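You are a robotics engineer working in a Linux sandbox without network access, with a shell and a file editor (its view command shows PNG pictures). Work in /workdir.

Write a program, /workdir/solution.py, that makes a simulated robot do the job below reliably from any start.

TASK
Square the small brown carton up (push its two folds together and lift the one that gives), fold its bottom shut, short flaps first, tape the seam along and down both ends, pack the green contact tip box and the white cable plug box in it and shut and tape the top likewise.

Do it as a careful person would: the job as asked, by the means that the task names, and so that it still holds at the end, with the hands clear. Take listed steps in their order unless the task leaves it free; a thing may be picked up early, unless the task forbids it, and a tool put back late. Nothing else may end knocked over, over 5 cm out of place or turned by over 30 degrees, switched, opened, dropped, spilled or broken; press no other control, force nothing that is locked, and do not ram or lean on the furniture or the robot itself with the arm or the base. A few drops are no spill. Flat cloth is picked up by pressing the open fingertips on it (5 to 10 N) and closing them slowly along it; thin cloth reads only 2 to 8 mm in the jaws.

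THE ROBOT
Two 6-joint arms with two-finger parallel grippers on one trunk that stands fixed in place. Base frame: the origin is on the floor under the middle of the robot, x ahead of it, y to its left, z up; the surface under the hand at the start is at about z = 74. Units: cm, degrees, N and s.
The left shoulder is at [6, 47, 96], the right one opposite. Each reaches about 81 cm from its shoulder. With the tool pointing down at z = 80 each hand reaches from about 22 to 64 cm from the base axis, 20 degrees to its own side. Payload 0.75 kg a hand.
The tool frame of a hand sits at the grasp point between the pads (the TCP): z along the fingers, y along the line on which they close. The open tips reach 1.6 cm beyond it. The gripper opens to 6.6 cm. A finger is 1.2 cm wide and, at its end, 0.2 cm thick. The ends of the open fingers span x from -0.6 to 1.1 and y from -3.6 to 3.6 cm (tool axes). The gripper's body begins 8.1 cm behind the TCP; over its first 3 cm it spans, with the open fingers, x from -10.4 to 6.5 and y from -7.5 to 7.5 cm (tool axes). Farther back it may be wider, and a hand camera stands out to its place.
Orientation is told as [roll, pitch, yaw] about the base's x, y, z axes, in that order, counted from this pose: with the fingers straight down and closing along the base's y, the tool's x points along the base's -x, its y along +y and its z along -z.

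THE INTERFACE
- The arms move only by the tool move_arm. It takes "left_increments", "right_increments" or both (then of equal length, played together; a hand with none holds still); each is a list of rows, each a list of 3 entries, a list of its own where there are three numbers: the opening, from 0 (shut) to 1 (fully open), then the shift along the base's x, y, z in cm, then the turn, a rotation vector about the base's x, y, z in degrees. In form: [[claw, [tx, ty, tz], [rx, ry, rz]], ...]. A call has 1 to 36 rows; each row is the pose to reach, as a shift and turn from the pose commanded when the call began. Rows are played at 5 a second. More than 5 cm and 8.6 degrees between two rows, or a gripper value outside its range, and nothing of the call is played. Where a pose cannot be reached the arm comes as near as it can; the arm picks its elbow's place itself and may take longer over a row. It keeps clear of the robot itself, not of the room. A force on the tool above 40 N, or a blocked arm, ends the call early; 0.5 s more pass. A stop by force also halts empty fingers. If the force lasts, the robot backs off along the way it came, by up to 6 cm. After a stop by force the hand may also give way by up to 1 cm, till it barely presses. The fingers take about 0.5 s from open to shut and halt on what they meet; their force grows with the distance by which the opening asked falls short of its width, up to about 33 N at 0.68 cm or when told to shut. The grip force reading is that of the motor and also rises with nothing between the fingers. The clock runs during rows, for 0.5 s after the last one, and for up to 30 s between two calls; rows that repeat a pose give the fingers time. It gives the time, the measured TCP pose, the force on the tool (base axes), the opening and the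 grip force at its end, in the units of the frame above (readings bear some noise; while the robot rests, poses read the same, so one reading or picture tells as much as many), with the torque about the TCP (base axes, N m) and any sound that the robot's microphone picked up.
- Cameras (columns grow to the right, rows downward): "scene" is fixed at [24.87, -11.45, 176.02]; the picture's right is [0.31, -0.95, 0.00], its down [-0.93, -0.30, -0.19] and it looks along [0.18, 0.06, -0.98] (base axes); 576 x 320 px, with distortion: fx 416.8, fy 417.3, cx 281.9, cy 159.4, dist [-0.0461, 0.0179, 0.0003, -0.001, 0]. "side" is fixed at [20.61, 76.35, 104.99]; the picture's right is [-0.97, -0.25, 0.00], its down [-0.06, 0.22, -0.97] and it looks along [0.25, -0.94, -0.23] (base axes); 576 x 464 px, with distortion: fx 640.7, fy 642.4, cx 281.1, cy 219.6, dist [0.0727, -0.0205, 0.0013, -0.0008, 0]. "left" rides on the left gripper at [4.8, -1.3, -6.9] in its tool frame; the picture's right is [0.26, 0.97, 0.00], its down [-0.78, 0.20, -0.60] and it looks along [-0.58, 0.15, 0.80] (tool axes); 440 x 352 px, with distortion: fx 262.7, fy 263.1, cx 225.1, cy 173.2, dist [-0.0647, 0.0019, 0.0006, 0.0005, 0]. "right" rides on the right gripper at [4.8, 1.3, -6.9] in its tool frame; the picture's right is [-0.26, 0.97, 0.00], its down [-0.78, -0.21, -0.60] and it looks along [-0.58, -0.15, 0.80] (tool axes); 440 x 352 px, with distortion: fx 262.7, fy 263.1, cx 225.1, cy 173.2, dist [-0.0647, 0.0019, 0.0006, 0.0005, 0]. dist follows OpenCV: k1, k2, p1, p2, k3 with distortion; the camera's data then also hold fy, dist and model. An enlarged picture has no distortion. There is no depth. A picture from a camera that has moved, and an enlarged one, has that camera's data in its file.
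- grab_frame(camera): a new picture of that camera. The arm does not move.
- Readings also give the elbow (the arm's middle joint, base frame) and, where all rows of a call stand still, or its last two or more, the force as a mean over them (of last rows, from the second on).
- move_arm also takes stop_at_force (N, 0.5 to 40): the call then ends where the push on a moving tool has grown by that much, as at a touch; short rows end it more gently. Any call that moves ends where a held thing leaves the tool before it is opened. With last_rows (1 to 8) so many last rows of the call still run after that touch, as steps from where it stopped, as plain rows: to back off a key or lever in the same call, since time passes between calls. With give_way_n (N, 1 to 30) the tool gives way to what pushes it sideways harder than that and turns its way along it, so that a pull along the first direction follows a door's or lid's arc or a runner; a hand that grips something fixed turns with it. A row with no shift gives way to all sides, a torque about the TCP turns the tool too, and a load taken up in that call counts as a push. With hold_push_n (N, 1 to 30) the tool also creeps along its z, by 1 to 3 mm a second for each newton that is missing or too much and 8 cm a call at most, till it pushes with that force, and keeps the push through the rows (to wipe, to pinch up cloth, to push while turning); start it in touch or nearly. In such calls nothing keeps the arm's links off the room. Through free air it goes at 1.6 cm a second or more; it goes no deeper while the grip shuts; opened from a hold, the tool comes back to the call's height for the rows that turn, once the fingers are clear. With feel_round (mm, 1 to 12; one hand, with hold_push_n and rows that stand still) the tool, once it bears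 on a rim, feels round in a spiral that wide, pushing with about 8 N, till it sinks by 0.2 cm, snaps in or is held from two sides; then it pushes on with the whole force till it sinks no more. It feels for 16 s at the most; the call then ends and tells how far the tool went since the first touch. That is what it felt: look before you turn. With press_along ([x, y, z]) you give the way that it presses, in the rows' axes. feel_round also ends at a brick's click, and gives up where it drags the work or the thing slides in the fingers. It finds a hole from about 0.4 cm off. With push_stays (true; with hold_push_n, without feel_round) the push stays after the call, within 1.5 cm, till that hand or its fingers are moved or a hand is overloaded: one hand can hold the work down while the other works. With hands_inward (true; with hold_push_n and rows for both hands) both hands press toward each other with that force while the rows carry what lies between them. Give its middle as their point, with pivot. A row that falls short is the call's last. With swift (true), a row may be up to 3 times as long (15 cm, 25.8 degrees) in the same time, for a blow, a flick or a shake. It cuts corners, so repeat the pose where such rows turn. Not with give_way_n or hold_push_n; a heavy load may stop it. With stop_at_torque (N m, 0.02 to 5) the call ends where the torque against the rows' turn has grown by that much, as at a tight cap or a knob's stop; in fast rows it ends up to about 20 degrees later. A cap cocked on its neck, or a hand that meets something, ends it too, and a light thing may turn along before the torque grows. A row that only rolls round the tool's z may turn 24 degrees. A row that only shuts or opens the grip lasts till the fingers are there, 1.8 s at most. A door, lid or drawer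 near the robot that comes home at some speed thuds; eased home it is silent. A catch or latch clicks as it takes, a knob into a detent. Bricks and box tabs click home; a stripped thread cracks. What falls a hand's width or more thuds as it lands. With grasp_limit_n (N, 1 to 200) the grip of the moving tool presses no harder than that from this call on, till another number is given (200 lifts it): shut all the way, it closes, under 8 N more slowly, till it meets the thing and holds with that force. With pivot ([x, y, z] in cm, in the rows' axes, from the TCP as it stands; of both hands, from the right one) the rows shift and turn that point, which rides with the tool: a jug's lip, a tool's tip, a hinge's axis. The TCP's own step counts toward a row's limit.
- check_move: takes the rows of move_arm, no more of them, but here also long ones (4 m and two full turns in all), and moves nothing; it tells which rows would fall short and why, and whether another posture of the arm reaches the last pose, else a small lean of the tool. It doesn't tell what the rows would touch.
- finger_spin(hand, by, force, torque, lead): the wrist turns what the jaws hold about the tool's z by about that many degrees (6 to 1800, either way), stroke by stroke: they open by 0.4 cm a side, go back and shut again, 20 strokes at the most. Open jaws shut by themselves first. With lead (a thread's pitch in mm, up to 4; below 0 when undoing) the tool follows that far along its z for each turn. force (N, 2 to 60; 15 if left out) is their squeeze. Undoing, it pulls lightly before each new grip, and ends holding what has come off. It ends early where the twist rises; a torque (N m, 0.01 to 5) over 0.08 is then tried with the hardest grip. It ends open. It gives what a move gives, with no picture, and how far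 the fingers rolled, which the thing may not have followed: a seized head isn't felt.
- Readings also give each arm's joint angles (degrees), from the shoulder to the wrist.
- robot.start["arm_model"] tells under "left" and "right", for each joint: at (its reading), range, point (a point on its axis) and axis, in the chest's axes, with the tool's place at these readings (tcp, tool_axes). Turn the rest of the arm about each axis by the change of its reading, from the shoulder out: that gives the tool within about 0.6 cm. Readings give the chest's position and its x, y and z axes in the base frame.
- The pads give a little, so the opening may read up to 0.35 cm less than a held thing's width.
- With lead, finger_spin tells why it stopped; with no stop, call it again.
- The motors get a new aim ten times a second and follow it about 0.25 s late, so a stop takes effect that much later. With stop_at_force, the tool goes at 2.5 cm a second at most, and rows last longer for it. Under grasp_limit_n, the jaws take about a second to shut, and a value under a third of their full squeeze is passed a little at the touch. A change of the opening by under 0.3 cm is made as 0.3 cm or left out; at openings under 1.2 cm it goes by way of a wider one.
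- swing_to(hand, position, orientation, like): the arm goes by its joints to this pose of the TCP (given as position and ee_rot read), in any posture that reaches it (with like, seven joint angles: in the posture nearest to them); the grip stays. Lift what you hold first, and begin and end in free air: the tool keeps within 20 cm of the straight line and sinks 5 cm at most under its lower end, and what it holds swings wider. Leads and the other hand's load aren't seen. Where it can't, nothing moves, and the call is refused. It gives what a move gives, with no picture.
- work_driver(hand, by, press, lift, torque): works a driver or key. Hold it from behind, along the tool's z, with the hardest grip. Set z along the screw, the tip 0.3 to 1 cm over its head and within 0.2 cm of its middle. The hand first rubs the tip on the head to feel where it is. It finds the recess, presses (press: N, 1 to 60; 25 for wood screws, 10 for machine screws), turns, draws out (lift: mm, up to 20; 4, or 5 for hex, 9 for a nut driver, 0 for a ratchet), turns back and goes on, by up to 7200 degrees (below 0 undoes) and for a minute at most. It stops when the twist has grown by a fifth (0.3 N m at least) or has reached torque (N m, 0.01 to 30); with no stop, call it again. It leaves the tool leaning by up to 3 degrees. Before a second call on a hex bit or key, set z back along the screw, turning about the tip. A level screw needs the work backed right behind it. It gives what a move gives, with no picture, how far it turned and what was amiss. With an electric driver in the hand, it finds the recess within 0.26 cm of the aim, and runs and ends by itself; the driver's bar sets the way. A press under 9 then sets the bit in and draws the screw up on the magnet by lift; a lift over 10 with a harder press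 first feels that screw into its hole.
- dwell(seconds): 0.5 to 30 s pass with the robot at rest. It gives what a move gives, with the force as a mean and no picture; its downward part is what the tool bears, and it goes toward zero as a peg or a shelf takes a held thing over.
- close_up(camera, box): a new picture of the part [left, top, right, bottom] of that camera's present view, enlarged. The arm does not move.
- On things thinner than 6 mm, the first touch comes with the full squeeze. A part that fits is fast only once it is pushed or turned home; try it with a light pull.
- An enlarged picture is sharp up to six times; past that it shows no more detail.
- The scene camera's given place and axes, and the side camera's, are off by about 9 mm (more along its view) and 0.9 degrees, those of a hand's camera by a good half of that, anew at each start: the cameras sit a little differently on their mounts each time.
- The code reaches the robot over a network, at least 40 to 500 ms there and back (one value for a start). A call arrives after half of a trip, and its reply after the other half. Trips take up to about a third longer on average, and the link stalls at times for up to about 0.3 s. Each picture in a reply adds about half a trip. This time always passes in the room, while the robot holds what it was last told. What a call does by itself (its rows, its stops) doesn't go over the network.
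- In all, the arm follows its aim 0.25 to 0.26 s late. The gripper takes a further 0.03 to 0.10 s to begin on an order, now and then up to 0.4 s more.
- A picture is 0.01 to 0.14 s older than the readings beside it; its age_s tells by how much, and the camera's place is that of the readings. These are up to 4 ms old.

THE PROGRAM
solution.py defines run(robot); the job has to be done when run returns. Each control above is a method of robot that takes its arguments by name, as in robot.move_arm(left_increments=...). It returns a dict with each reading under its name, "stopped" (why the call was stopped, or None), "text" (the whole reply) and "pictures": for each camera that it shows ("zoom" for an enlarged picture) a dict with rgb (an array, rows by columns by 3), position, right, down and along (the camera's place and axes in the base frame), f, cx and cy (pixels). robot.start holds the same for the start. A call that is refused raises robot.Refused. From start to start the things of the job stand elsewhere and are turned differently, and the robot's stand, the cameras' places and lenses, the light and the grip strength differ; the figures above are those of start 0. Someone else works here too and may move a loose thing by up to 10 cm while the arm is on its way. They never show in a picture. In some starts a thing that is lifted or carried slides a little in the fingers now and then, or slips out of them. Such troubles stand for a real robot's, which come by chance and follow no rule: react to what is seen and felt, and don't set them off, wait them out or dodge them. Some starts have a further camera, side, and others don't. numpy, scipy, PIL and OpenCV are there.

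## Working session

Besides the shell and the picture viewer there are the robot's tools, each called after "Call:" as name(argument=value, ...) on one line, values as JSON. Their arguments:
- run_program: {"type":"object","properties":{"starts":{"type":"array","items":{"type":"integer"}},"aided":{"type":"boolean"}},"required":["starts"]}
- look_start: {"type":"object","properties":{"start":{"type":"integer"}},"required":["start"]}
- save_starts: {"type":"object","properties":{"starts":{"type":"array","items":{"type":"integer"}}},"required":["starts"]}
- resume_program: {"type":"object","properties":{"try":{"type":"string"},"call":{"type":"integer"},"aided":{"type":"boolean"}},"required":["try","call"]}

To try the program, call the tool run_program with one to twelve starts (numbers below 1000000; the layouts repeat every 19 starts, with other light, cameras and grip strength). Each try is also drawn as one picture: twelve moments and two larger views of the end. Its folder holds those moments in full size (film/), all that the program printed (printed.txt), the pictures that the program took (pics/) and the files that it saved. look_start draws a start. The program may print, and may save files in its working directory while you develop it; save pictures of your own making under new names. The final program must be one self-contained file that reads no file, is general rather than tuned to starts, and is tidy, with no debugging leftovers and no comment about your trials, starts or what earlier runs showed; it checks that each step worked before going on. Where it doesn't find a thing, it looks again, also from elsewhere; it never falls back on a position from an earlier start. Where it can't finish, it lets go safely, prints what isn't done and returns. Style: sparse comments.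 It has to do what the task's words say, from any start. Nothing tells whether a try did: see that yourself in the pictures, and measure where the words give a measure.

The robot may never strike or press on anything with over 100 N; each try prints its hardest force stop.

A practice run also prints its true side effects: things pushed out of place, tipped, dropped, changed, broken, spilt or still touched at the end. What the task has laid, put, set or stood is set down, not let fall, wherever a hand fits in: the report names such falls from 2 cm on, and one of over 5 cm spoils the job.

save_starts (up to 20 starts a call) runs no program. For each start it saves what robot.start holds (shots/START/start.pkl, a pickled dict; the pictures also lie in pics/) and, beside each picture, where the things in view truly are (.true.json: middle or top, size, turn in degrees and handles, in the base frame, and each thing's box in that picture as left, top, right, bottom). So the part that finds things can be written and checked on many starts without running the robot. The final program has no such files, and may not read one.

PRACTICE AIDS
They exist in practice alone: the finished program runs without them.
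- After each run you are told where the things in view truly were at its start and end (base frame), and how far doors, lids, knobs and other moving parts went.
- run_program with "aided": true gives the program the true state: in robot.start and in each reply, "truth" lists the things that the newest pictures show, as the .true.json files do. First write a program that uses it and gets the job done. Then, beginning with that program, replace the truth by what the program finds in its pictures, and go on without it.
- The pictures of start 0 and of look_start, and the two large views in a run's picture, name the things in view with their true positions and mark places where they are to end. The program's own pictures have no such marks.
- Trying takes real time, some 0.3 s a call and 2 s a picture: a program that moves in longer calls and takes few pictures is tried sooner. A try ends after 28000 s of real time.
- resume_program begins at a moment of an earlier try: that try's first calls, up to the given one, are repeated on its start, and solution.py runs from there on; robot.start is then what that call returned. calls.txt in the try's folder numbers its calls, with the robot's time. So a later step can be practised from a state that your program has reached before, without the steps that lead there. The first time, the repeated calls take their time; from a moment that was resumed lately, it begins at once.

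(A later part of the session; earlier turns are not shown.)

```bash
cd /workdir; wc -l src/*.py solution.py
```

```text
   117 src/a_geom.py
   316 src/b_arm.py
   348 src/c_eye.py
   408 src/d_job.py
   145 src/dev_head.py
   220 src/e_flaps.py
   186 src/f_tape.py
    90 src/g_pack.py
  1831 solution.py
  3661 total
```

```bash
cd /workdir; cat src/a_geom.py src/b_arm.py
```

```text
"""Erect a flat carton, shut and tape its bottom, pack two boxes in it, shut and tape its top.

Units are cm, degrees and N, in the robot's base frame.
"""
import re
from collections import namedtuple
from contextlib import contextmanager, suppress
from copy import copy
from functools import cached_property
from itertools import groupby

import cv2
import numpy as np
from scipy.optimize import least_squares, minimize
from scipy.spatial.transform import Rotation

X, Y, Z = np.eye(3)
DOWN = np.diag([-1.0, 1.0, -1.0])
TABLE = 74.0
PLATFORM_FRONT, PLATFORM_TOP = 18.0, 83.3
TIP, OPEN = 1.6, 6.6
BOARD = 0.35

Pose = namedtuple("Pose", "p R opening q", defaults=[None, None])


class Trouble(Exception):
    """A step did not work."""


class Slipped(Trouble):
    """What a hand held has left it."""


@contextmanager
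def carrying_on():
    """For a step that is tried again if it does not work."""
    try:
        yield
    except Trouble as trouble:
        print(f"Trying again: {trouble}.")
        log("  RETRY", trouble, '>'.join(f.name for f in traceback.extract_tb(trouble.__traceback__)[1:]))


def vec(*values):
    return np.array(values, float)


def unit(v):
    return np.asarray(v, float) / np.linalg.norm(v)


def sin(angle):
    return np.sin(np.radians(angle))


def cos(angle):
    return np.cos(np.radians(angle))


def wrap(angle, period=360):
    return (angle + period / 2) % period - period / 2


def heading(angle):
    return vec(cos(angle), sin(angle), 0)


def bearing(v):
    return np.degrees(np.arctan2(v[1], v[0]))


def rot(axis, angle):
    return cv2.Rodrigues(unit(axis) * np.radians(angle))[0]


def from_rotvec(v):
    return cv2.Rodrigues(np.radians(np.asarray(v, float)))[0]


def to_rotvec(R):
    return np.degrees(Rotation.from_matrix(R).as_rotvec())


def aim(azimuth, lean, roll=0):
    """Fingers leaning from straight down toward azimuth; at roll 0 the bracket is on that side."""
    return rot(Z, azimuth) @ rot(Y, -lean) @ DOWN @ rot(Z, roll)


def by_tip(tip, R, opening=None):
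    return Pose(tip - TIP * R[:, 2], R, opening)


def by_corner(corner, R, opening=None):
    """Pose with the lower corner of the leaning fingertips at a point."""
    return Pose(corner - R @ vec(1.1, 0, TIP), R, opening)


def shifted(pose, shift, opening=None):
    return Pose(pose.p + shift, pose.R, opening)


def backed(pose, distance, opening=None):
    return shifted(pose, -distance * pose.R[:, 2], opening)


def steps_between(a, b, speed, turn):
    most = max(np.linalg.norm(b.p - a.p) / speed, np.linalg.norm(to_rotvec(b.R @ a.R.T)) / turn)
    return max(1, int(np.ceil(most - 1e-6)))


def between(a, b, steps):
    turn = to_rotvec(b.R @ a.R.T)
    return [Pose(a.p + (b.p - a.p) * t, from_rotvec(turn * t) @ a.R, b.opening)
            for t in np.arange(1, steps) / steps] + [b]


# ---------------------------------------------------------------- arms

LIMITS = vec([-175, 175], [-104, 70], [2, 162], [-175, 175], [-105, 126], [-175, 175])
UPPER_ARM, FOREARM, WRIST = vec(5.955, 0, 30), 30.0, 20.0
FLANGE = rot(Y, -90) @ DOWN
FRICTION = vec(0.25, 0.95, 0.62, 0.37, 0.42, 0.37)  # degrees that a moving joint trails by
COMPLIANCE = vec(0.31, 0.55, 0.3, 0.78, 0.5, 1.5)  # degrees per N m
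SAG = (3.8 * Z, vec(0, 0, -12))
# Outline of the gripper in its tool frame: tips, rail, camera, bracket, motor.
OUTLINE = vec([0, 3.6, 1.6], [0, -3.6, 1.6], [0, 7.5, -8.5], [0, -7.5, -8.5], [0, 7.5, -11],
              [0, -7.5, -11], [6.5, 0, -7], [-10.4, 0, -8.5], [-10.4, 0, -13], [3, 0, -20], [-3, 0, -20])


def leeway(q):
    """How far joints are from their limits and from the straight wrist."""
    return min((q - LIMITS[:, 0]).min(), (LIMITS[:, 1] - q).min(), 1.5 * (abs(q[4]) - 6))


class Hand:
    """One arm. Poses and joints are the true ones; only `reading` and `command` are the motors'."""

    def __init__(self, name, readings):
        self.name = name
        self.side = 1 if name == "right" else -1
        self.shoulder = vec(*readings["chest position"]) + readings["arm_model"][name]["point"][1]
        self.offsets, self.bias = np.zeros(6), np.zeros(6)
        self.opening, self.push, self.interrupted = OPEN, None, None
        self.free()
        self.read(readings)
        self.lose_command(self.reading)

    def take(self, weight, centre, solid=OUTLINE):
        """Allow from now on for a thing in the fingers, told in the tool's frame."""
        self.busy, self.load, self.outline = True, (weight * Z, centre), np.vstack([OUTLINE, solid])

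    def free(self):
        self.busy, self.load, self.outline = False, None, OUTLINE

    def read(self, readings):
        turn = Rotation.from_euler("xyz", readings[self.name + "_ee_rot"], degrees=True)
        self.reading = Pose(vec(*readings[self.name + "_position"]), turn.as_matrix() @ DOWN)
        self.motors = np.delete(vec(*readings[self.name + "_joint angles"]), 2)
        self.width = readings[self.name + "_grip_width"]

    @property
    def at(self):
        return self.pose_of(self.motors + self.offsets)

    def lose_command(self, guess):
        """The robot has set its commanded pose itself, somewhere near the guess."""
        self.command, self.in_step = guess, False
        self.restart()

    def restart(self):
        """Plan the next move from where the hand is, not from where it was meant to be."""
        self.goal, self.q = self.at, self.motors + self.offsets
        asked = self.solve(self.command, self.motors)
        lag = 0 if asked is None else asked - self.motors - self.bias - self.give(self.q)
        self.lag = np.clip(lag / FRICTION, -1, 1)

    def chain(self, q):
        base = rot(Z, self.side * q[0])
        elbow = self.shoulder + base @ rot(Y, q[1]) @ UPPER_ARM
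        forearm = base @ rot(Y, q[1] + q[2] - 90)
        wrist = elbow + FOREARM * forearm[:, 0]
        rolled = forearm @ rot(X, self.side * q[3])
        R = rolled @ rot(Y, q[4]) @ rot(X, self.side * q[5]) @ FLANGE
        axes = [self.side * Z, base[:, 1], base[:, 1], self.side * forearm[:, 0], rolled[:, 1], self.side * R[:, 2]]
        points = [self.shoulder, self.shoulder, elbow, wrist, wrist, wrist]
        return Pose(wrist + WRIST * R[:, 2], R), np.array(axes), np.array(points)

    def pose_of(self, q):
        return self.chain(q)[0]

    def stretch(self, pose):
        return np.linalg.norm(pose.p - WRIST * pose.R[:, 2] - self.shoulder)

    def off_platform(self, pose):
        points = pose.p + self.outline @ pose.R.T
        return np.maximum(points[:, 0] - PLATFORM_FRONT, points[:, 2] - PLATFORM_TOP).min()

    def postures(self, pose):
        """The joints for a pose, with the wrist bent one way and the other."""
        d = pose.p - WRIST * pose.R[:, 2] - self.shoulder
        length, upper = np.linalg.norm(d), np.linalg.norm(UPPER_ARM)
        if length > upper + FOREARM - 0.05:
            return []
        rise = np.arctan2(d[2], np.hypot(d[0], d[1]))
        up = rise + np.arccos((upper ** 2 + length ** 2 - FOREARM ** 2) / (2 * upper * length))
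        down = rise - np.arccos((FOREARM ** 2 + length ** 2 - upper ** 2) / (2 * FOREARM * length))
        q2 = 90 - np.degrees(up + np.arctan2(UPPER_ARM[0], UPPER_ARM[2]))
        q3 = 90 - np.degrees(down) - q2
        M = (rot(Z, bearing(d)) @ rot(Y, q2 + q3 - 90)).T @ pose.R @ FLANGE.T
        q5 = np.degrees(np.arccos(np.clip(M[0, 0], -1, 1)))
        q1, q4, q6 = self.side * vec(bearing(d), bearing([-M[2, 0], M[1, 0]]), bearing([M[0, 2], M[0, 1]]))
        return [vec(q1, q2, q3, q4, q5, q6), vec(q1, q2, q3, wrap(q4 + 180), -q5, wrap(q6 + 180))]

    def solve(self, pose, near):
        """The joints for a pose, with the wrist bent the same way as in `near`; None if it is too far."""
        options = self.postures(pose)
        return near + wrap(options[int(near[4] < 0)] - near) if options else None

    def plan(self, path):
        """The leeway that a path leaves, and the posture to begin it in."""
        poses = [path[0]] + [p for a, b in zip(path, path[1:]) for p in between(a, b, steps_between(a, b, 3, 6))]
        reach = 8 * min(min(60.3 - self.stretch(pose), self.off_platform(pose) - 2.5) for pose in poses)
        if reach < 0:
            return reach, None
        options = []
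        for first in self.postures(path[0]):
            worst, q = min(reach, 25), first
            for pose in poses:
                q = self.solve(pose, q)
                worst = min(worst, leeway(q))
            options.append((worst, first))
        return max(options, key=lambda option: min(option[0], 12) + 4 * (option[1][4] * self.q[4] > 0))

    def choose(self, paths, enough=10):
        """The first of the paths that suits the arm well, or else the one that suits it best."""
        best, best_margin = None, 0
        for path in paths:
            margin = self.plan(path)[0]
            if margin > enough:
                return path
            if margin > best_margin:
                best, best_margin = path, margin
        if best is None:
            raise Trouble(f"the {self.name} hand cannot reach its work")
        return best

    def lowest(self, pose):
        return pose.p[2] + (self.outline @ pose.R[2]).min()

    def lift(self, q, floor):
        """Postures that go straight up, as far as reach and wrist allow, till the hand is above a height."""
        way, pose = [q], self.pose_of(q)
        while self.lowest(pose) < floor - 0.1:
            pose = shifted(pose, min(floor - self.lowest(pose), 3.5) * Z)
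            while self.stretch(pose) > 60.2:
                pose = shifted(pose, unit((self.shoulder - pose.p + WRIST * pose.R[:, 2]) * vec(1, 1, 0)) / 4)
            q = self.solve(pose, way[-1])
            if leeway(q) < min(leeway(way[-1]), 9) or abs(q[3] - way[-1][3]) > 15:
                q[3:] = way[-1][3:]
            way.append(q)
            pose = self.pose_of(q)
        return way

    def route(self, q, floor, opening=None):
        """Up to the floor, over by the joints, and down to a posture."""
        up, down = self.lift(self.q, floor), self.lift(q, floor)[::-1]
        steps = int(np.abs((down[0] - up[-1]) * vec(1, 1, 1, 0.8, 0.8, 0.6)).max() / 3.5) + 1
        over = np.linspace(up[-1], down[0], steps + 1)[1:-1]
        for joints in over:
            while self.lowest(self.pose_of(joints)) < floor - 1:
                joints[1] -= 0.5
        return ([self.pose_of(joints)._replace(q=joints) for joints in up[1:]]
                + [self.pose_of(joints)._replace(opening=opening, q=joints) for joints in (*over, *down, q, q)])

    def leg(self, target, steps):
        if target.q is None:
            return between(self.goal, target, steps)
        return [self.pose_of(q)._replace(opening=target.opening, q=q) for q in np.linspace(self.q, target.q, steps + 1)[1:]]

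    def torques(self, q, force, point):
        pose, axes, points = self.chain(q)
        return (np.cross(pose.p + pose.R @ point - points, force) * axes).sum(axis=1) / 100

    def give(self, q, push=None):
        loads = [load for load in (SAG, self.load, push) if load is not None]
        return COMPLIANCE * sum(self.torques(q, *load) for load in loads)

    def advance(self, pose, push):
        """Take the pose as the goal; returns the command that allows for the joints' friction and give."""
        q = self.solve(pose, self.q) if pose.q is None else pose.q
        if q is None:
            raise Trouble(f"the {self.name} hand cannot reach {np.round(pose.p)}")
        self.lag = np.clip(self.lag + (q - self.q) / 0.12, -1, 1)
        self.goal, self.q, self.push, self.interrupted = Pose(pose.p, pose.R), q, push, None
        if pose.opening is not None:
            self.opening = pose.opening
        asked = q - self.offsets + self.bias + FRICTION * self.lag + self.give(q, push)
        return self.pose_of(asked)._replace(opening=self.opening)


class Arms:
    def __init__(self, robot):
        self.robot = robot
        self.left, self.right = Hand("left", robot.start), Hand("right", robot.start)
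        self.rips = 0

    def call(self, control, **arguments):
        reply = getattr(self.robot, control)(**arguments)
        self.left.read(reply)
        self.right.read(reply)
        self.rips += sum(line.count("rip") for line in reply["text"].splitlines() if line.startswith("heard"))
        return reply

    def rows_for(self, paths, speed, turn, push):
        """Commands for each hand, and for each row the number of the pose that it leads to."""
        rows, numbers = {hand: [hand.command] for hand in paths}, []
        for number in range(max(map(len, paths.values()))):
            targets = {hand: path[min(number, len(path) - 1)] for hand, path in paths.items()}
            steps = max(steps_between(hand.goal, target, speed, turn) for hand, target in targets.items())
            legs = {hand: hand.leg(target, steps) for hand, target in targets.items()}
            for step in range(steps):
                commands = {hand: hand.advance(leg[step], push.get(hand)) for hand, leg in legs.items()}
                parts = max(steps_between(rows[hand][-1], row, 4.8, 8.3) for hand, row in commands.items())
                for hand, row in commands.items():
                    rows[hand] += between(rows[hand][-1], row, parts)
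                numbers += [number] * parts
        return {hand: row[1:] for hand, row in rows.items()}, numbers

    def play(self, rows):
        """One call. If it is cut short harmlessly, returns its last row and whether that row is done with."""
        before = {hand: (hand.reading, hand.width) for hand in (self.left, self.right)}
        reply = self.call("move_arm", **{hand.name + "_increments": [
            [row.opening / OPEN, (row.p - hand.command.p).tolist(), to_rotvec(row.R @ hand.command.R.T).tolist()]
            for row in rows[hand]] for hand in rows})
        short = re.search(r"(\w+) hand out of reach.*?row (\d+).*?short by ([\d.]+)", reply["text"])
        if reply["stopped"]:
            for hand, (reading, _) in before.items():
                if hand not in rows and hand.busy:
                    hand.interrupted = hand.goal
                hand.lose_command(hand.reading if hand in rows else reading)
            for hand, (_, width) in before.items():
                if hand.opening == 0 and hand.width < width / 2 - 0.02:
                    hand.free()
                    raise Slipped("a thing slipped out of the fingers")
            if "left the tool" not in reply["stopped"]:
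                raise Trouble("the arm was stopped: " + reply["stopped"])
            return int((re.findall(r"row (\d+)", reply["stopped"]) or [1])[0]) - 1, False
        last = int(short[2]) - 1 if short else -1
        for hand in rows:
            hand.command = rows[hand][last]
            if short:
                hand.lose_command(hand.command if hand.name != short[1] or float(short[3]) < 1 else hand.reading)
        return (last, True) if short else None

    def move(self, paths, speed=2.5, turn=5.5, push=None):
        """Lead hands through their lists of poses in step, allowing for the forces that they are to push with."""
        paths = {hand: [path] if isinstance(path, Pose) else path for hand, path in paths.items()}
        push = dict(push or {})
        for _ in range(8):
            for hand in (self.left, self.right):
                # A stop of one arm also takes the other's push away.
                if hand.interrupted and hand not in paths:
                    paths[hand], push[hand] = [hand.interrupted], hand.push
            rows, numbers = self.rows_for(paths, speed, turn, push)
            for first in range(0, len(numbers), 36):
                cut = self.play({hand: rows[hand][first:first + 36] for hand in paths})
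                if cut:
                    break
            else:
                return
            done = numbers[first + cut[0]] + cut[1]
            if done > numbers[-1]:
                return
            paths = {hand: path[min(done, len(path) - 1):] for hand, path in paths.items()}
        raise Trouble("the arm cannot follow its path")

    def press(self, poses, push=None, speed=1.2):
        self.move({hand: [pose] * 2 for hand, pose in poses.items()}, speed, push=push)

    def settle(self, *hands, within=0.2):
        """Work off what the hands miss their goals by. For free air only."""
        for _ in range(2):
            off = [hand for hand in hands if np.linalg.norm(hand.at.p - hand.goal.p) > within]
            if not off:
                return
            for hand in off:
                miss = np.clip(hand.q - hand.motors - hand.offsets, -1.5, 1.5)
                hand.bias, hand.q = hand.bias + miss, hand.q - miss
            self.move({hand: [hand.goal] * 2 for hand in off})

    def grip(self, hand, opening):
        self.move({hand: [hand.goal._replace(opening=opening)] * 4})
        return hand.width

    def swing(self, hand, q):
        """Go by the robot's own joint move, after which the commanded pose is known exactly."""
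        pose = hand.pose_of(q - hand.offsets + hand.give(q))
        angles = Rotation.from_matrix(pose.R @ DOWN.T).as_euler("xyz", degrees=True)
        reply = self.call("swing_to", hand=hand.name, position=pose.p.tolist(), orientation=angles.tolist(),
                          like=np.insert(q - hand.offsets, 2, 0).tolist())
        if reply["stopped"]:
            hand.lose_command(hand.reading)
        else:
            hand.command, hand.in_step = pose, True
            hand.restart()

    def flip_wrist(self, hand, q, floor):
        """Plain moves do not get through the straight wrist, so swing through it, high up at the robot's side."""
        straight = vec(0, -30, 100, (hand.q[3] + q[3]) / 2, 14 * np.sign(hand.q[4]), (hand.q[5] + q[5]) / 2)
        self.move({hand: hand.route(straight, floor)}, 4, 7.5)
        self.swing(hand, straight * vec(1, 1, 1, 1, -1, 1))

    def travel(self, paths, floor):
        """Bring hands to the beginning of their paths, in postures that suit all of the path."""
        routes = {}
        for hand, path in paths.items():
            path = [path] if isinstance(path, Pose) else path
            if np.abs(hand.motors + hand.offsets - hand.q).max() > 20:
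                hand.restart()
            q = hand.plan(path)[1]
            if q is None:
                raise Trouble(f"the {hand.name} hand cannot reach {np.round(path[0].p)}")
            if q[4] * hand.q[4] < 0:
                self.flip_wrist(hand, q, floor)
            routes[hand], hand.bias = hand.route(q, floor, path[0].opening), np.zeros(6)
        self.move(routes, 4, 7.5)
        for hand, route in routes.items():
            if not hand.in_step:
                with suppress(self.robot.Refused):
                    self.swing(hand, route[-1].q)
```

```bash
cd /workdir; cat src/c_eye.py
```

```text
# ---------------------------------------------------------------- seeing

PER_CM = 3
MAP = np.dstack(np.meshgrid(np.arange(10, 85, 1 / PER_CM), np.arange(-95, 55, 1 / PER_CM), 0, indexing="ij"))


def block(x, y, z):
    return vec(*[(i, j, k) for i in x for j in y for k in z])


def drum(radius, z):
    return vec(*[radius * heading(angle) + k * Z for angle in range(0, 360, 15) for k in z])


def footprint(solids, border=0.0, origin=MAP[0, 0], shape=MAP.shape[:2]):
    """Mask on the map of convex solids seen from above."""
    mask = np.zeros(shape, np.uint8)
    for corners in solids:
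        pixels = (corners - origin)[:, 1::-1] * PER_CM * 16
        cv2.fillConvexPoly(mask, cv2.convexHull(pixels.astype(np.int32)), 1, shift=4)
    return cv2.distanceTransform(1 - mask, cv2.DIST_L2, 3) <= border * PER_CM


def stencil(solids, border=0.0):
    """Footprint about the origin, to be slid over the map."""
    reach = int(np.linalg.norm(np.vstack(solids)[:, :2], axis=1).max() + border + 1)
    return footprint(solids, border, vec(-reach, -reach, 0), (2 * reach * PER_CM + 1,) * 2)


def share(mask, shape):
    """For each place on the map, how much of the stencil the mask covers."""
    return cv2.filter2D(mask.astype(np.float32), -1, (shape / shape.sum()).astype(np.float32), borderType=cv2.BORDER_CONSTANT)


class View:
    """A picture and the place of the camera that took it."""

    def __init__(self, picture):
        self.rgb = picture["rgb"]
        self.axes = np.column_stack([picture[k] for k in ("right", "down", "along")])
        self.position = vec(*picture["position"])
        self.focal = vec(picture["f"], picture.get("fy") or picture["f"])
        self.middle = vec(picture["cx"], picture["cy"])
        self.bend = np.zeros(5) if picture.get("dist") is None else vec(*picture["dist"])
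        self.size = self.rgb.shape[1::-1]

    @cached_property
    def colours(self):
        return Colours(self.rgb)

    def moved(self, R, position):
        view = copy(self)
        view.axes, view.position = R @ self.axes, position
        return view

    def slopes_of(self, points):
        local = (points - self.position) @ self.axes
        return local[..., :2] / np.maximum(local[..., 2:], 1)

    def slopes_at(self, pixels):
        flat = (pixels - self.middle) / self.focal
        return cv2.undistortPoints(flat.reshape(-1, 1, 2), np.eye(3), self.bend).reshape(flat.shape)

    def project(self, points):
        flat = self.slopes_of(points)
        r2 = np.minimum((flat ** 2).sum(axis=-1, keepdims=True), 2)
        return self.middle + self.focal * flat * (1 + self.bend[0] * r2 + self.bend[1] * r2 ** 2)

    def scale(self, point):
        return self.focal[0] / max((point - self.position) @ self.axes[:, 2], 1)

    def from_above(self, height):
        """Colours of the picture, laid out on the map at this height."""
        return Colours(sample(self.rgb, self.project(MAP + height * Z)))

    def fill(self, solids):
        """Mask of convex solids, each given by its corners."""
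        mask = np.zeros(self.size[::-1], np.uint8)
        for corners in solids:
            cv2.fillConvexPoly(mask, cv2.convexHull((self.project(corners) * 16).astype(np.int32)), 1, shift=4)
        return mask > 0

    def agreement(self, thing, place):
        """Grows with how much of a thing's colour its outline takes in, and falls with the bare table in it."""
        inside = self.fill(thing.at(place))
        return int(getattr(self.colours, thing.colour)[inside].sum()) - 3 * int(self.colours.blue[inside].sum())

    def match(self, solids, rays):
        """For each ray, the two corners (numbered through all solids) of the outline's nearest side."""
        gaps, ends, first = [], [], 0
        for corners in solids:
            seen = self.slopes_of(corners)
            hull = cv2.convexHull(seen.astype(np.float32), returnPoints=False)[:, 0]
            sides = np.column_stack([hull, np.roll(hull, -1)])
            normals = (seen[sides[:, 1]] - seen[hull])[:, ::-1] * vec(1, -1)
            outside = (rays @ normals.T - (seen[hull] * normals).sum(axis=1)) / np.linalg.norm(normals, axis=1)
            gaps.append(outside.max(axis=1))
            ends.append(first + sides[outside.argmax(axis=1)])
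            first += len(corners)
        return np.array(ends)[np.argmin(gaps, axis=0), np.arange(len(rays))]

    def misses(self, solids, rays, ends):
        """How far the rays pass outside their sides of the outline, in units of what can be expected."""
        corners = np.vstack(solids)
        a, b = self.slopes_of(corners)[ends.T]
        normals = (b - a)[:, ::-1] * vec(1, -1)
        depth = np.linalg.norm(corners[ends].mean(axis=1) - self.position, axis=1)
        return ((rays - a) * normals).sum(axis=1) / np.linalg.norm(normals, axis=1) / np.hypot(0.6 / self.focal[0], 0.08 / depth)

    def rim(self, colour, solids, slack):
        """Rays to where a thing of that colour, near these solids, borders on the table."""
        scale = self.scale(solids[0].mean(axis=0))
        core, middle = self.fill(solids), self.project(np.vstack(solids).mean(axis=0))
        near = cv2.distanceTransform((~core).astype(np.uint8), cv2.DIST_L2, 3) < slack * scale
        parts = [part for part in blobs(closed(getattr(self.colours, colour) & near, 5))
                 if (part & core).sum() > 0.1 * part.sum() > 0.6 * scale ** 2]
        steps = np.linspace(-4, 4, 17)
        found = [np.zeros((0, 2))]
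        for part in parts:
            line = max(cv2.findContours(part.astype(np.uint8), cv2.RETR_EXTERNAL, cv2.CHAIN_APPROX_NONE)[0], key=len)
            line = line[:, 0].astype(float)
            out = (np.roll(line, -4, axis=0) - np.roll(line, 4, axis=0))[:, ::-1] * vec(-1, 1)
            out /= np.linalg.norm(out, axis=1, keepdims=True) + 1e-9
            across = line[:, None] + steps[:, None] * out[:, None]
            hues = sample(self.colours.hue, across)
            contrast = np.median(self.colours.hue[part], axis=0) - hues[:, -1]
            share = np.einsum("nsc,nc->ns", hues - hues[:, -1:], contrast) / ((contrast ** 2).sum(axis=1)[:, None] + 1e-9)
            crossing = np.clip(2 * np.maximum.accumulate(share[:, ::-1], axis=1) - 0.5, 0, 1).sum(axis=1) / 2
            on_table = sample(self.colours.blue.astype(np.float32), across[:, -1:])[:, 0] > 0.9
            outer = ((line - middle) * out).sum(axis=1) > 0
            found.append((line + (crossing - 4.25)[:, None] * out)[on_table & outer & (crossing > 1) & (crossing < 7.5)])
        found = np.vstack(found)
        return self.slopes_at(found[::max(4, int(1.5 * scale))]) if len(found) > 15 else np.zeros((0, 2))


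def sample(image, pixels):
    return cv2.remap(image, pixels.astype(np.float32), None, cv2.INTER_LINEAR)


class Colours:
    """Masks of the colours, with the light balanced on the blue table top."""

    def __init__(self, rgb):
        smooth = cv2.GaussianBlur(rgb.astype(np.float32), (0, 0), 0.8)
        r, g, b = cv2.split(smooth)
        table = smooth[(b > 1.35 * r + 8) & (b > 1.1 * g) & (b < 1.6 * g)]
        if len(table) > 1000:
            smooth *= np.float32([89, 120, 156]) / np.median(table, axis=0)
            r, g, b = cv2.split(smooth)
        warmth = (r - b) / (r + b + 20)
        redness = (r - g) / (r + g + 20)
        self.hue = smooth / (r + g + b + 10)[..., None]
        self.light = np.maximum(np.maximum(r, g), b)
        self.green = (g - np.maximum(r, b)) / (g + 20) > 0.08
        self.blue = (warmth < -0.13) & (b > g) & (b > 55)
        self.red = (redness > 0.18) & (g - b < 0.22 * (r - g))
        self.orange = (warmth > 0.37) & (redness > 0.1) & ~self.red
        self.fiery = self.red | self.orange
        self.brown = (warmth > 0.13) & (warmth < 0.4) & (redness > 0.03) & (r > 55) & ~self.red
        self.white = (np.abs(warmth) < 0.1) & (self.light > 150) & ~self.green


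def blobs(mask, clean=3):
    """Masks of the connected parts, largest first."""
    mask = cv2.morphologyEx(mask.astype(np.uint8), cv2.MORPH_OPEN, np.ones((clean, clean), np.uint8))
    _, labels, stats, _ = cv2.connectedComponentsWithStats(mask)
    return [labels == 1 + i for i in np.argsort(-stats[1:, cv2.CC_STAT_AREA])[:20]]


def closed(mask, size):
    disc = cv2.getStructuringElement(cv2.MORPH_ELLIPSE, (size, size))
    return cv2.morphologyEx(mask.astype(np.uint8), cv2.MORPH_CLOSE, disc) > 0


def on_table(place, height=0.0):
    return vec(place[0], place[1], TABLE + height)


class Thing:
    """Something made of convex solids. Its place is x, y and yaw, then any angles that its shape has."""

    def __init__(self, name, colour, *solids):
        self.name, self.colour, self.solids = name, colour, solids
        self.size = np.ptp(np.vstack(solids), axis=0)

    def shape(self):
        return self.solids

    def at(self, place):
        return [corners @ rot(Z, place[2]).T + on_table(place) for corners in self.shape(*place[3:])]


def turned(corners, axis, angle, about):
    return (corners - about) @ rot(axis, angle).T + about


class Sleeve(Thing):
    """The carton lying on a long wall, from flat to square; its place is the middle of that wall."""

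    def shape(self, angle=2):
        bottom, right, left, top, near_fold, far_fold = self.solids
        shift = 17 * vec(cos(angle) - cos(2), 0, sin(angle) - sin(2))
        return (bottom, turned(right, -Y, angle - 2, vec(12.15, 0, BOARD)), turned(left, -Y, angle - 2, vec(-11.95, 0, BOARD)),
                top + shift, near_fold, far_fold + shift)


class Carton(Thing):
    """The standing carton; x runs along it to the robot's right, y across it away from the robot."""

    def shape(self, skew, far, near, short):
        top = self.size[2] * Z
        long_flap, short_flap = block((-11.85, 11.85), (8.5, 8.85), (0, 8.5)), block((12, 12.35), (-8.3, 8.3), (0, 8.3))
        flaps = [turned(long_flap, X, far, 8.5 * Y), turned(long_flap, X, near, 8.5 * Y) * vec(1, -1, 1),
                 turned(short_flap, -Y, short, 12 * X), turned(short_flap, -Y, short, 12 * X) * vec(-1, 1, 1)]
        shear = np.eye(3) + sin(skew) * np.outer(Y, X)
        return [self.solids[0] @ shear] + [(flap + top) @ shear for flap in flaps]


def panel(x, half, z):
    return vec(*[(i, j, h + k) for i, h in zip(x, z) for j in (-half, half) for k in (0, BOARD)])


FLAT = Sleeve("flat carton", "brown",
              panel((-11.65, 12), 13.65, (0, 0)), panel((12.3, 28.7), 13.37, (0, 0.6)),
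              panel((-11.7, 4.7), 13.37, (0.3, 0.95)), panel((5, 28.92), 13.73, (0.95, 1)),
              block((-12.07, 0), (-5, 5), (0, 0.67)), block((17, 29.32), (-5, 5), (0.6, 1.35)))
UPTURNED = Carton("carton", "brown", block((-12.35, 12.35), (-8.85, 8.85), (0, 18.65)))
UPRIGHT = Carton("carton", "brown", block((-12.35, 12.35), (-8.85, 8.85), (0, 10.7)))
GREEN_BOX = Thing("green contact tip box", "green", block((-4.96, 4.96), (-2.48, 2.48), (0, 3.48)))
WHITE_BOX = Thing("white cable plug box", "white", block((-6.27, 6.27), (-2.79, 2.79), (0, 4.5)))
GUN = Thing("tape gun", "fiery", drum(5.3, (0.5, 5.3)), block((-18.4, -5.6), (-3.9, -1.7), (1.2, 4.6)))


def fit_outlines(scene, start, spread, colours, slack):
    """Settings for which the outlines of the solids lie on the rims seen.

    scene(settings) gives a list of views and, for each colour, a list of solids.
    Returns the settings, how unsure each is, and the share of the rims that fit.
    """
    def misses(x):
        views, models = scene(x)
        return np.concatenate([(x - start) / spread] + [views[i].misses(models[k], rays, ends[i, k]) for (i, k), rays in rims.items()])

    def weighed(x):
        found = misses(x)
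        found[len(x):] *= np.sqrt(1 / (1 + (found[len(x):] / width) ** 2))
        return found

    x, rims = start, {}
    for width in (12, 6, 3, 2, 2):
        views, models = scene(x)
        if width in (12, 3):
            rims = {(i, k): view.rim(colour, model, slack if width == 12 else 1.5)
                    for i, view in enumerate(views) for k, (colour, model) in enumerate(zip(colours, models))}
            rims = {key: rays for key, rays in rims.items() if len(rays)}
        ends = {(i, k): views[i].match(models[k], rays) for (i, k), rays in rims.items()}
        fit = least_squares(weighed, x, max_nfev=8)
        x = fit.x
    fitting = np.abs(misses(x)[len(x):]) < 3
    return x, np.sqrt(np.diag(np.linalg.inv(fit.jac.T @ fit.jac))), fitting.sum() / (len(fitting) + 1)


def spot(view, thing, yaws, shoulder, near, within):
    """Rough place of a thing, where a patch of its colour and shape lies on the table."""
    angles = () if near is None else near[3:]
    height = np.vstack(thing.shape(*angles))[:, 2].max()
    colours = view.from_above(TABLE + max(0.6 * height, height - 2))
    inside = getattr(colours, thing.colour)
    if isinstance(thing, Carton):
        inside = footprint([MAP[part] for part in blobs(closed(inside, 9), 1)])
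    best, top = None, 0.55
    for yaw in yaws if not isinstance(thing, Carton) else near[2] + vec(*yaws):
        solids = thing.at((0, 0, yaw, *angles))
        around = stencil(solids, 2.5)
        core = np.pad(stencil(solids), (len(around) - len(stencil(solids))) // 2)
        score = share(inside, core) + share(0.4 * colours.blue - 0.6 * inside, around & ~core)
        score[np.linalg.norm(MAP[..., :2] - shoulder[:2], axis=2) > 85] = 0
        if near is not None:
            score[np.linalg.norm(MAP[..., :2] - near[:2], axis=2) > within] = 0
        if score.max() > top:
            best, top = vec(*MAP.reshape(-1, 3)[score.argmax()][:2], yaw, *angles), score.max()
    return best


class Eyes:
    """The cameras, placed where they truly are."""

    def __init__(self, arms):
        self.arms = arms
        self.corrections = {name: np.zeros(6) for name in ("left", "right", "scene")}
        self.overhead = "scene", View(arms.robot.start["pictures"]["scene"]), None

    def shoot(self, camera, box=None):
        """A view as the robot reports it, with the joints of the arm that carries the camera."""
        if box is None:
            picture = self.arms.robot.grab_frame(camera=camera)["pictures"][camera]
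        else:
            picture = self.arms.robot.close_up(camera=camera, box=box)["pictures"]["zoom"]
        view, hand = View(picture), getattr(self.arms, camera, None)
        if hand is None:
            return camera, view, None
        tool = hand.reading
        return camera, view.moved(tool.R.T, (view.position - tool.p) @ tool.R), hand.motors

    def place(self, shot):
        camera, view, motors = shot
        correction = self.corrections[camera]
        view = view.moved(from_rotvec(correction[:3]), view.position + correction[3:])
        if motors is None:
            return view
        hand = getattr(self.arms, camera)
        tool = hand.pose_of(motors + hand.offsets)
        return view.moved(tool.R, tool.p + tool.R @ view.position)

    def view(self, camera):
        return self.place(self.shoot(camera))

    def shoot_round(self, solids, border=5.0):
        """An enlarged overhead picture of these solids."""
        whole, corners = self.place(self.overhead), np.vstack(solids)
        pixels = whole.project(corners)
        border *= whole.scale(corners.mean(axis=0))
        low = np.clip(pixels.min(axis=0) - border, 0, vec(*whole.size) - 30)
        high = np.clip(pixels.max(axis=0) + border, low + 30, whole.size)
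        return self.shoot("scene", [int(v) for v in (*low, *high)])

    def locate(self, thing, guess, views):
        """Exact place of a thing that lies near the guess, or None."""
        spread = vec(3, 3, 12, 12, 12, 12, 12)[:len(guess)]
        place, unsure, fitting = fit_outlines(lambda x: (views, [thing.at(x)]), guess, spread, [thing.colour], 3)
        return place if fitting > 0.7 and unsure[:2].max() < 0.2 and unsure[2] < 1.5 else None

    def calibrate(self, shots, places):
        """Find the joint offsets and camera mounts that explain all outlines of the things at once."""
        def scene(x):
            self.arms.left.offsets, self.arms.right.offsets = x[:6], x[6:12]
            self.corrections = dict(zip(self.corrections, x[12:30].reshape(3, 6)))
            return [self.place(shot) for shot in shots], [thing.at(p) for thing, p in zip(places, x[30:].reshape(-1, 3))]

        spread = np.concatenate([[0.3, 0.25, 0.25, 1, 0.75, 1] * 2, [0.15, 0.15, 0.15, 0.12, 0.12, 0.2] * 2,
                                 [0.25, 0.25, 0.25, 0.25, 0.25, 0.45], [10] * 3 * len(places)])
        x, unsure, fitting = fit_outlines(scene, np.concatenate([np.zeros(30), *places.values()]), spread,
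                                          [thing.colour for thing in places], 5)
        scene(x)
        places.update(zip(places, x[30:].reshape(-1, 3)))
        return fitting > 0.93 and unsure[[0, 1, 2, 3, 4, 6, 7, 8, 9, 10]].max() < 0.2
```

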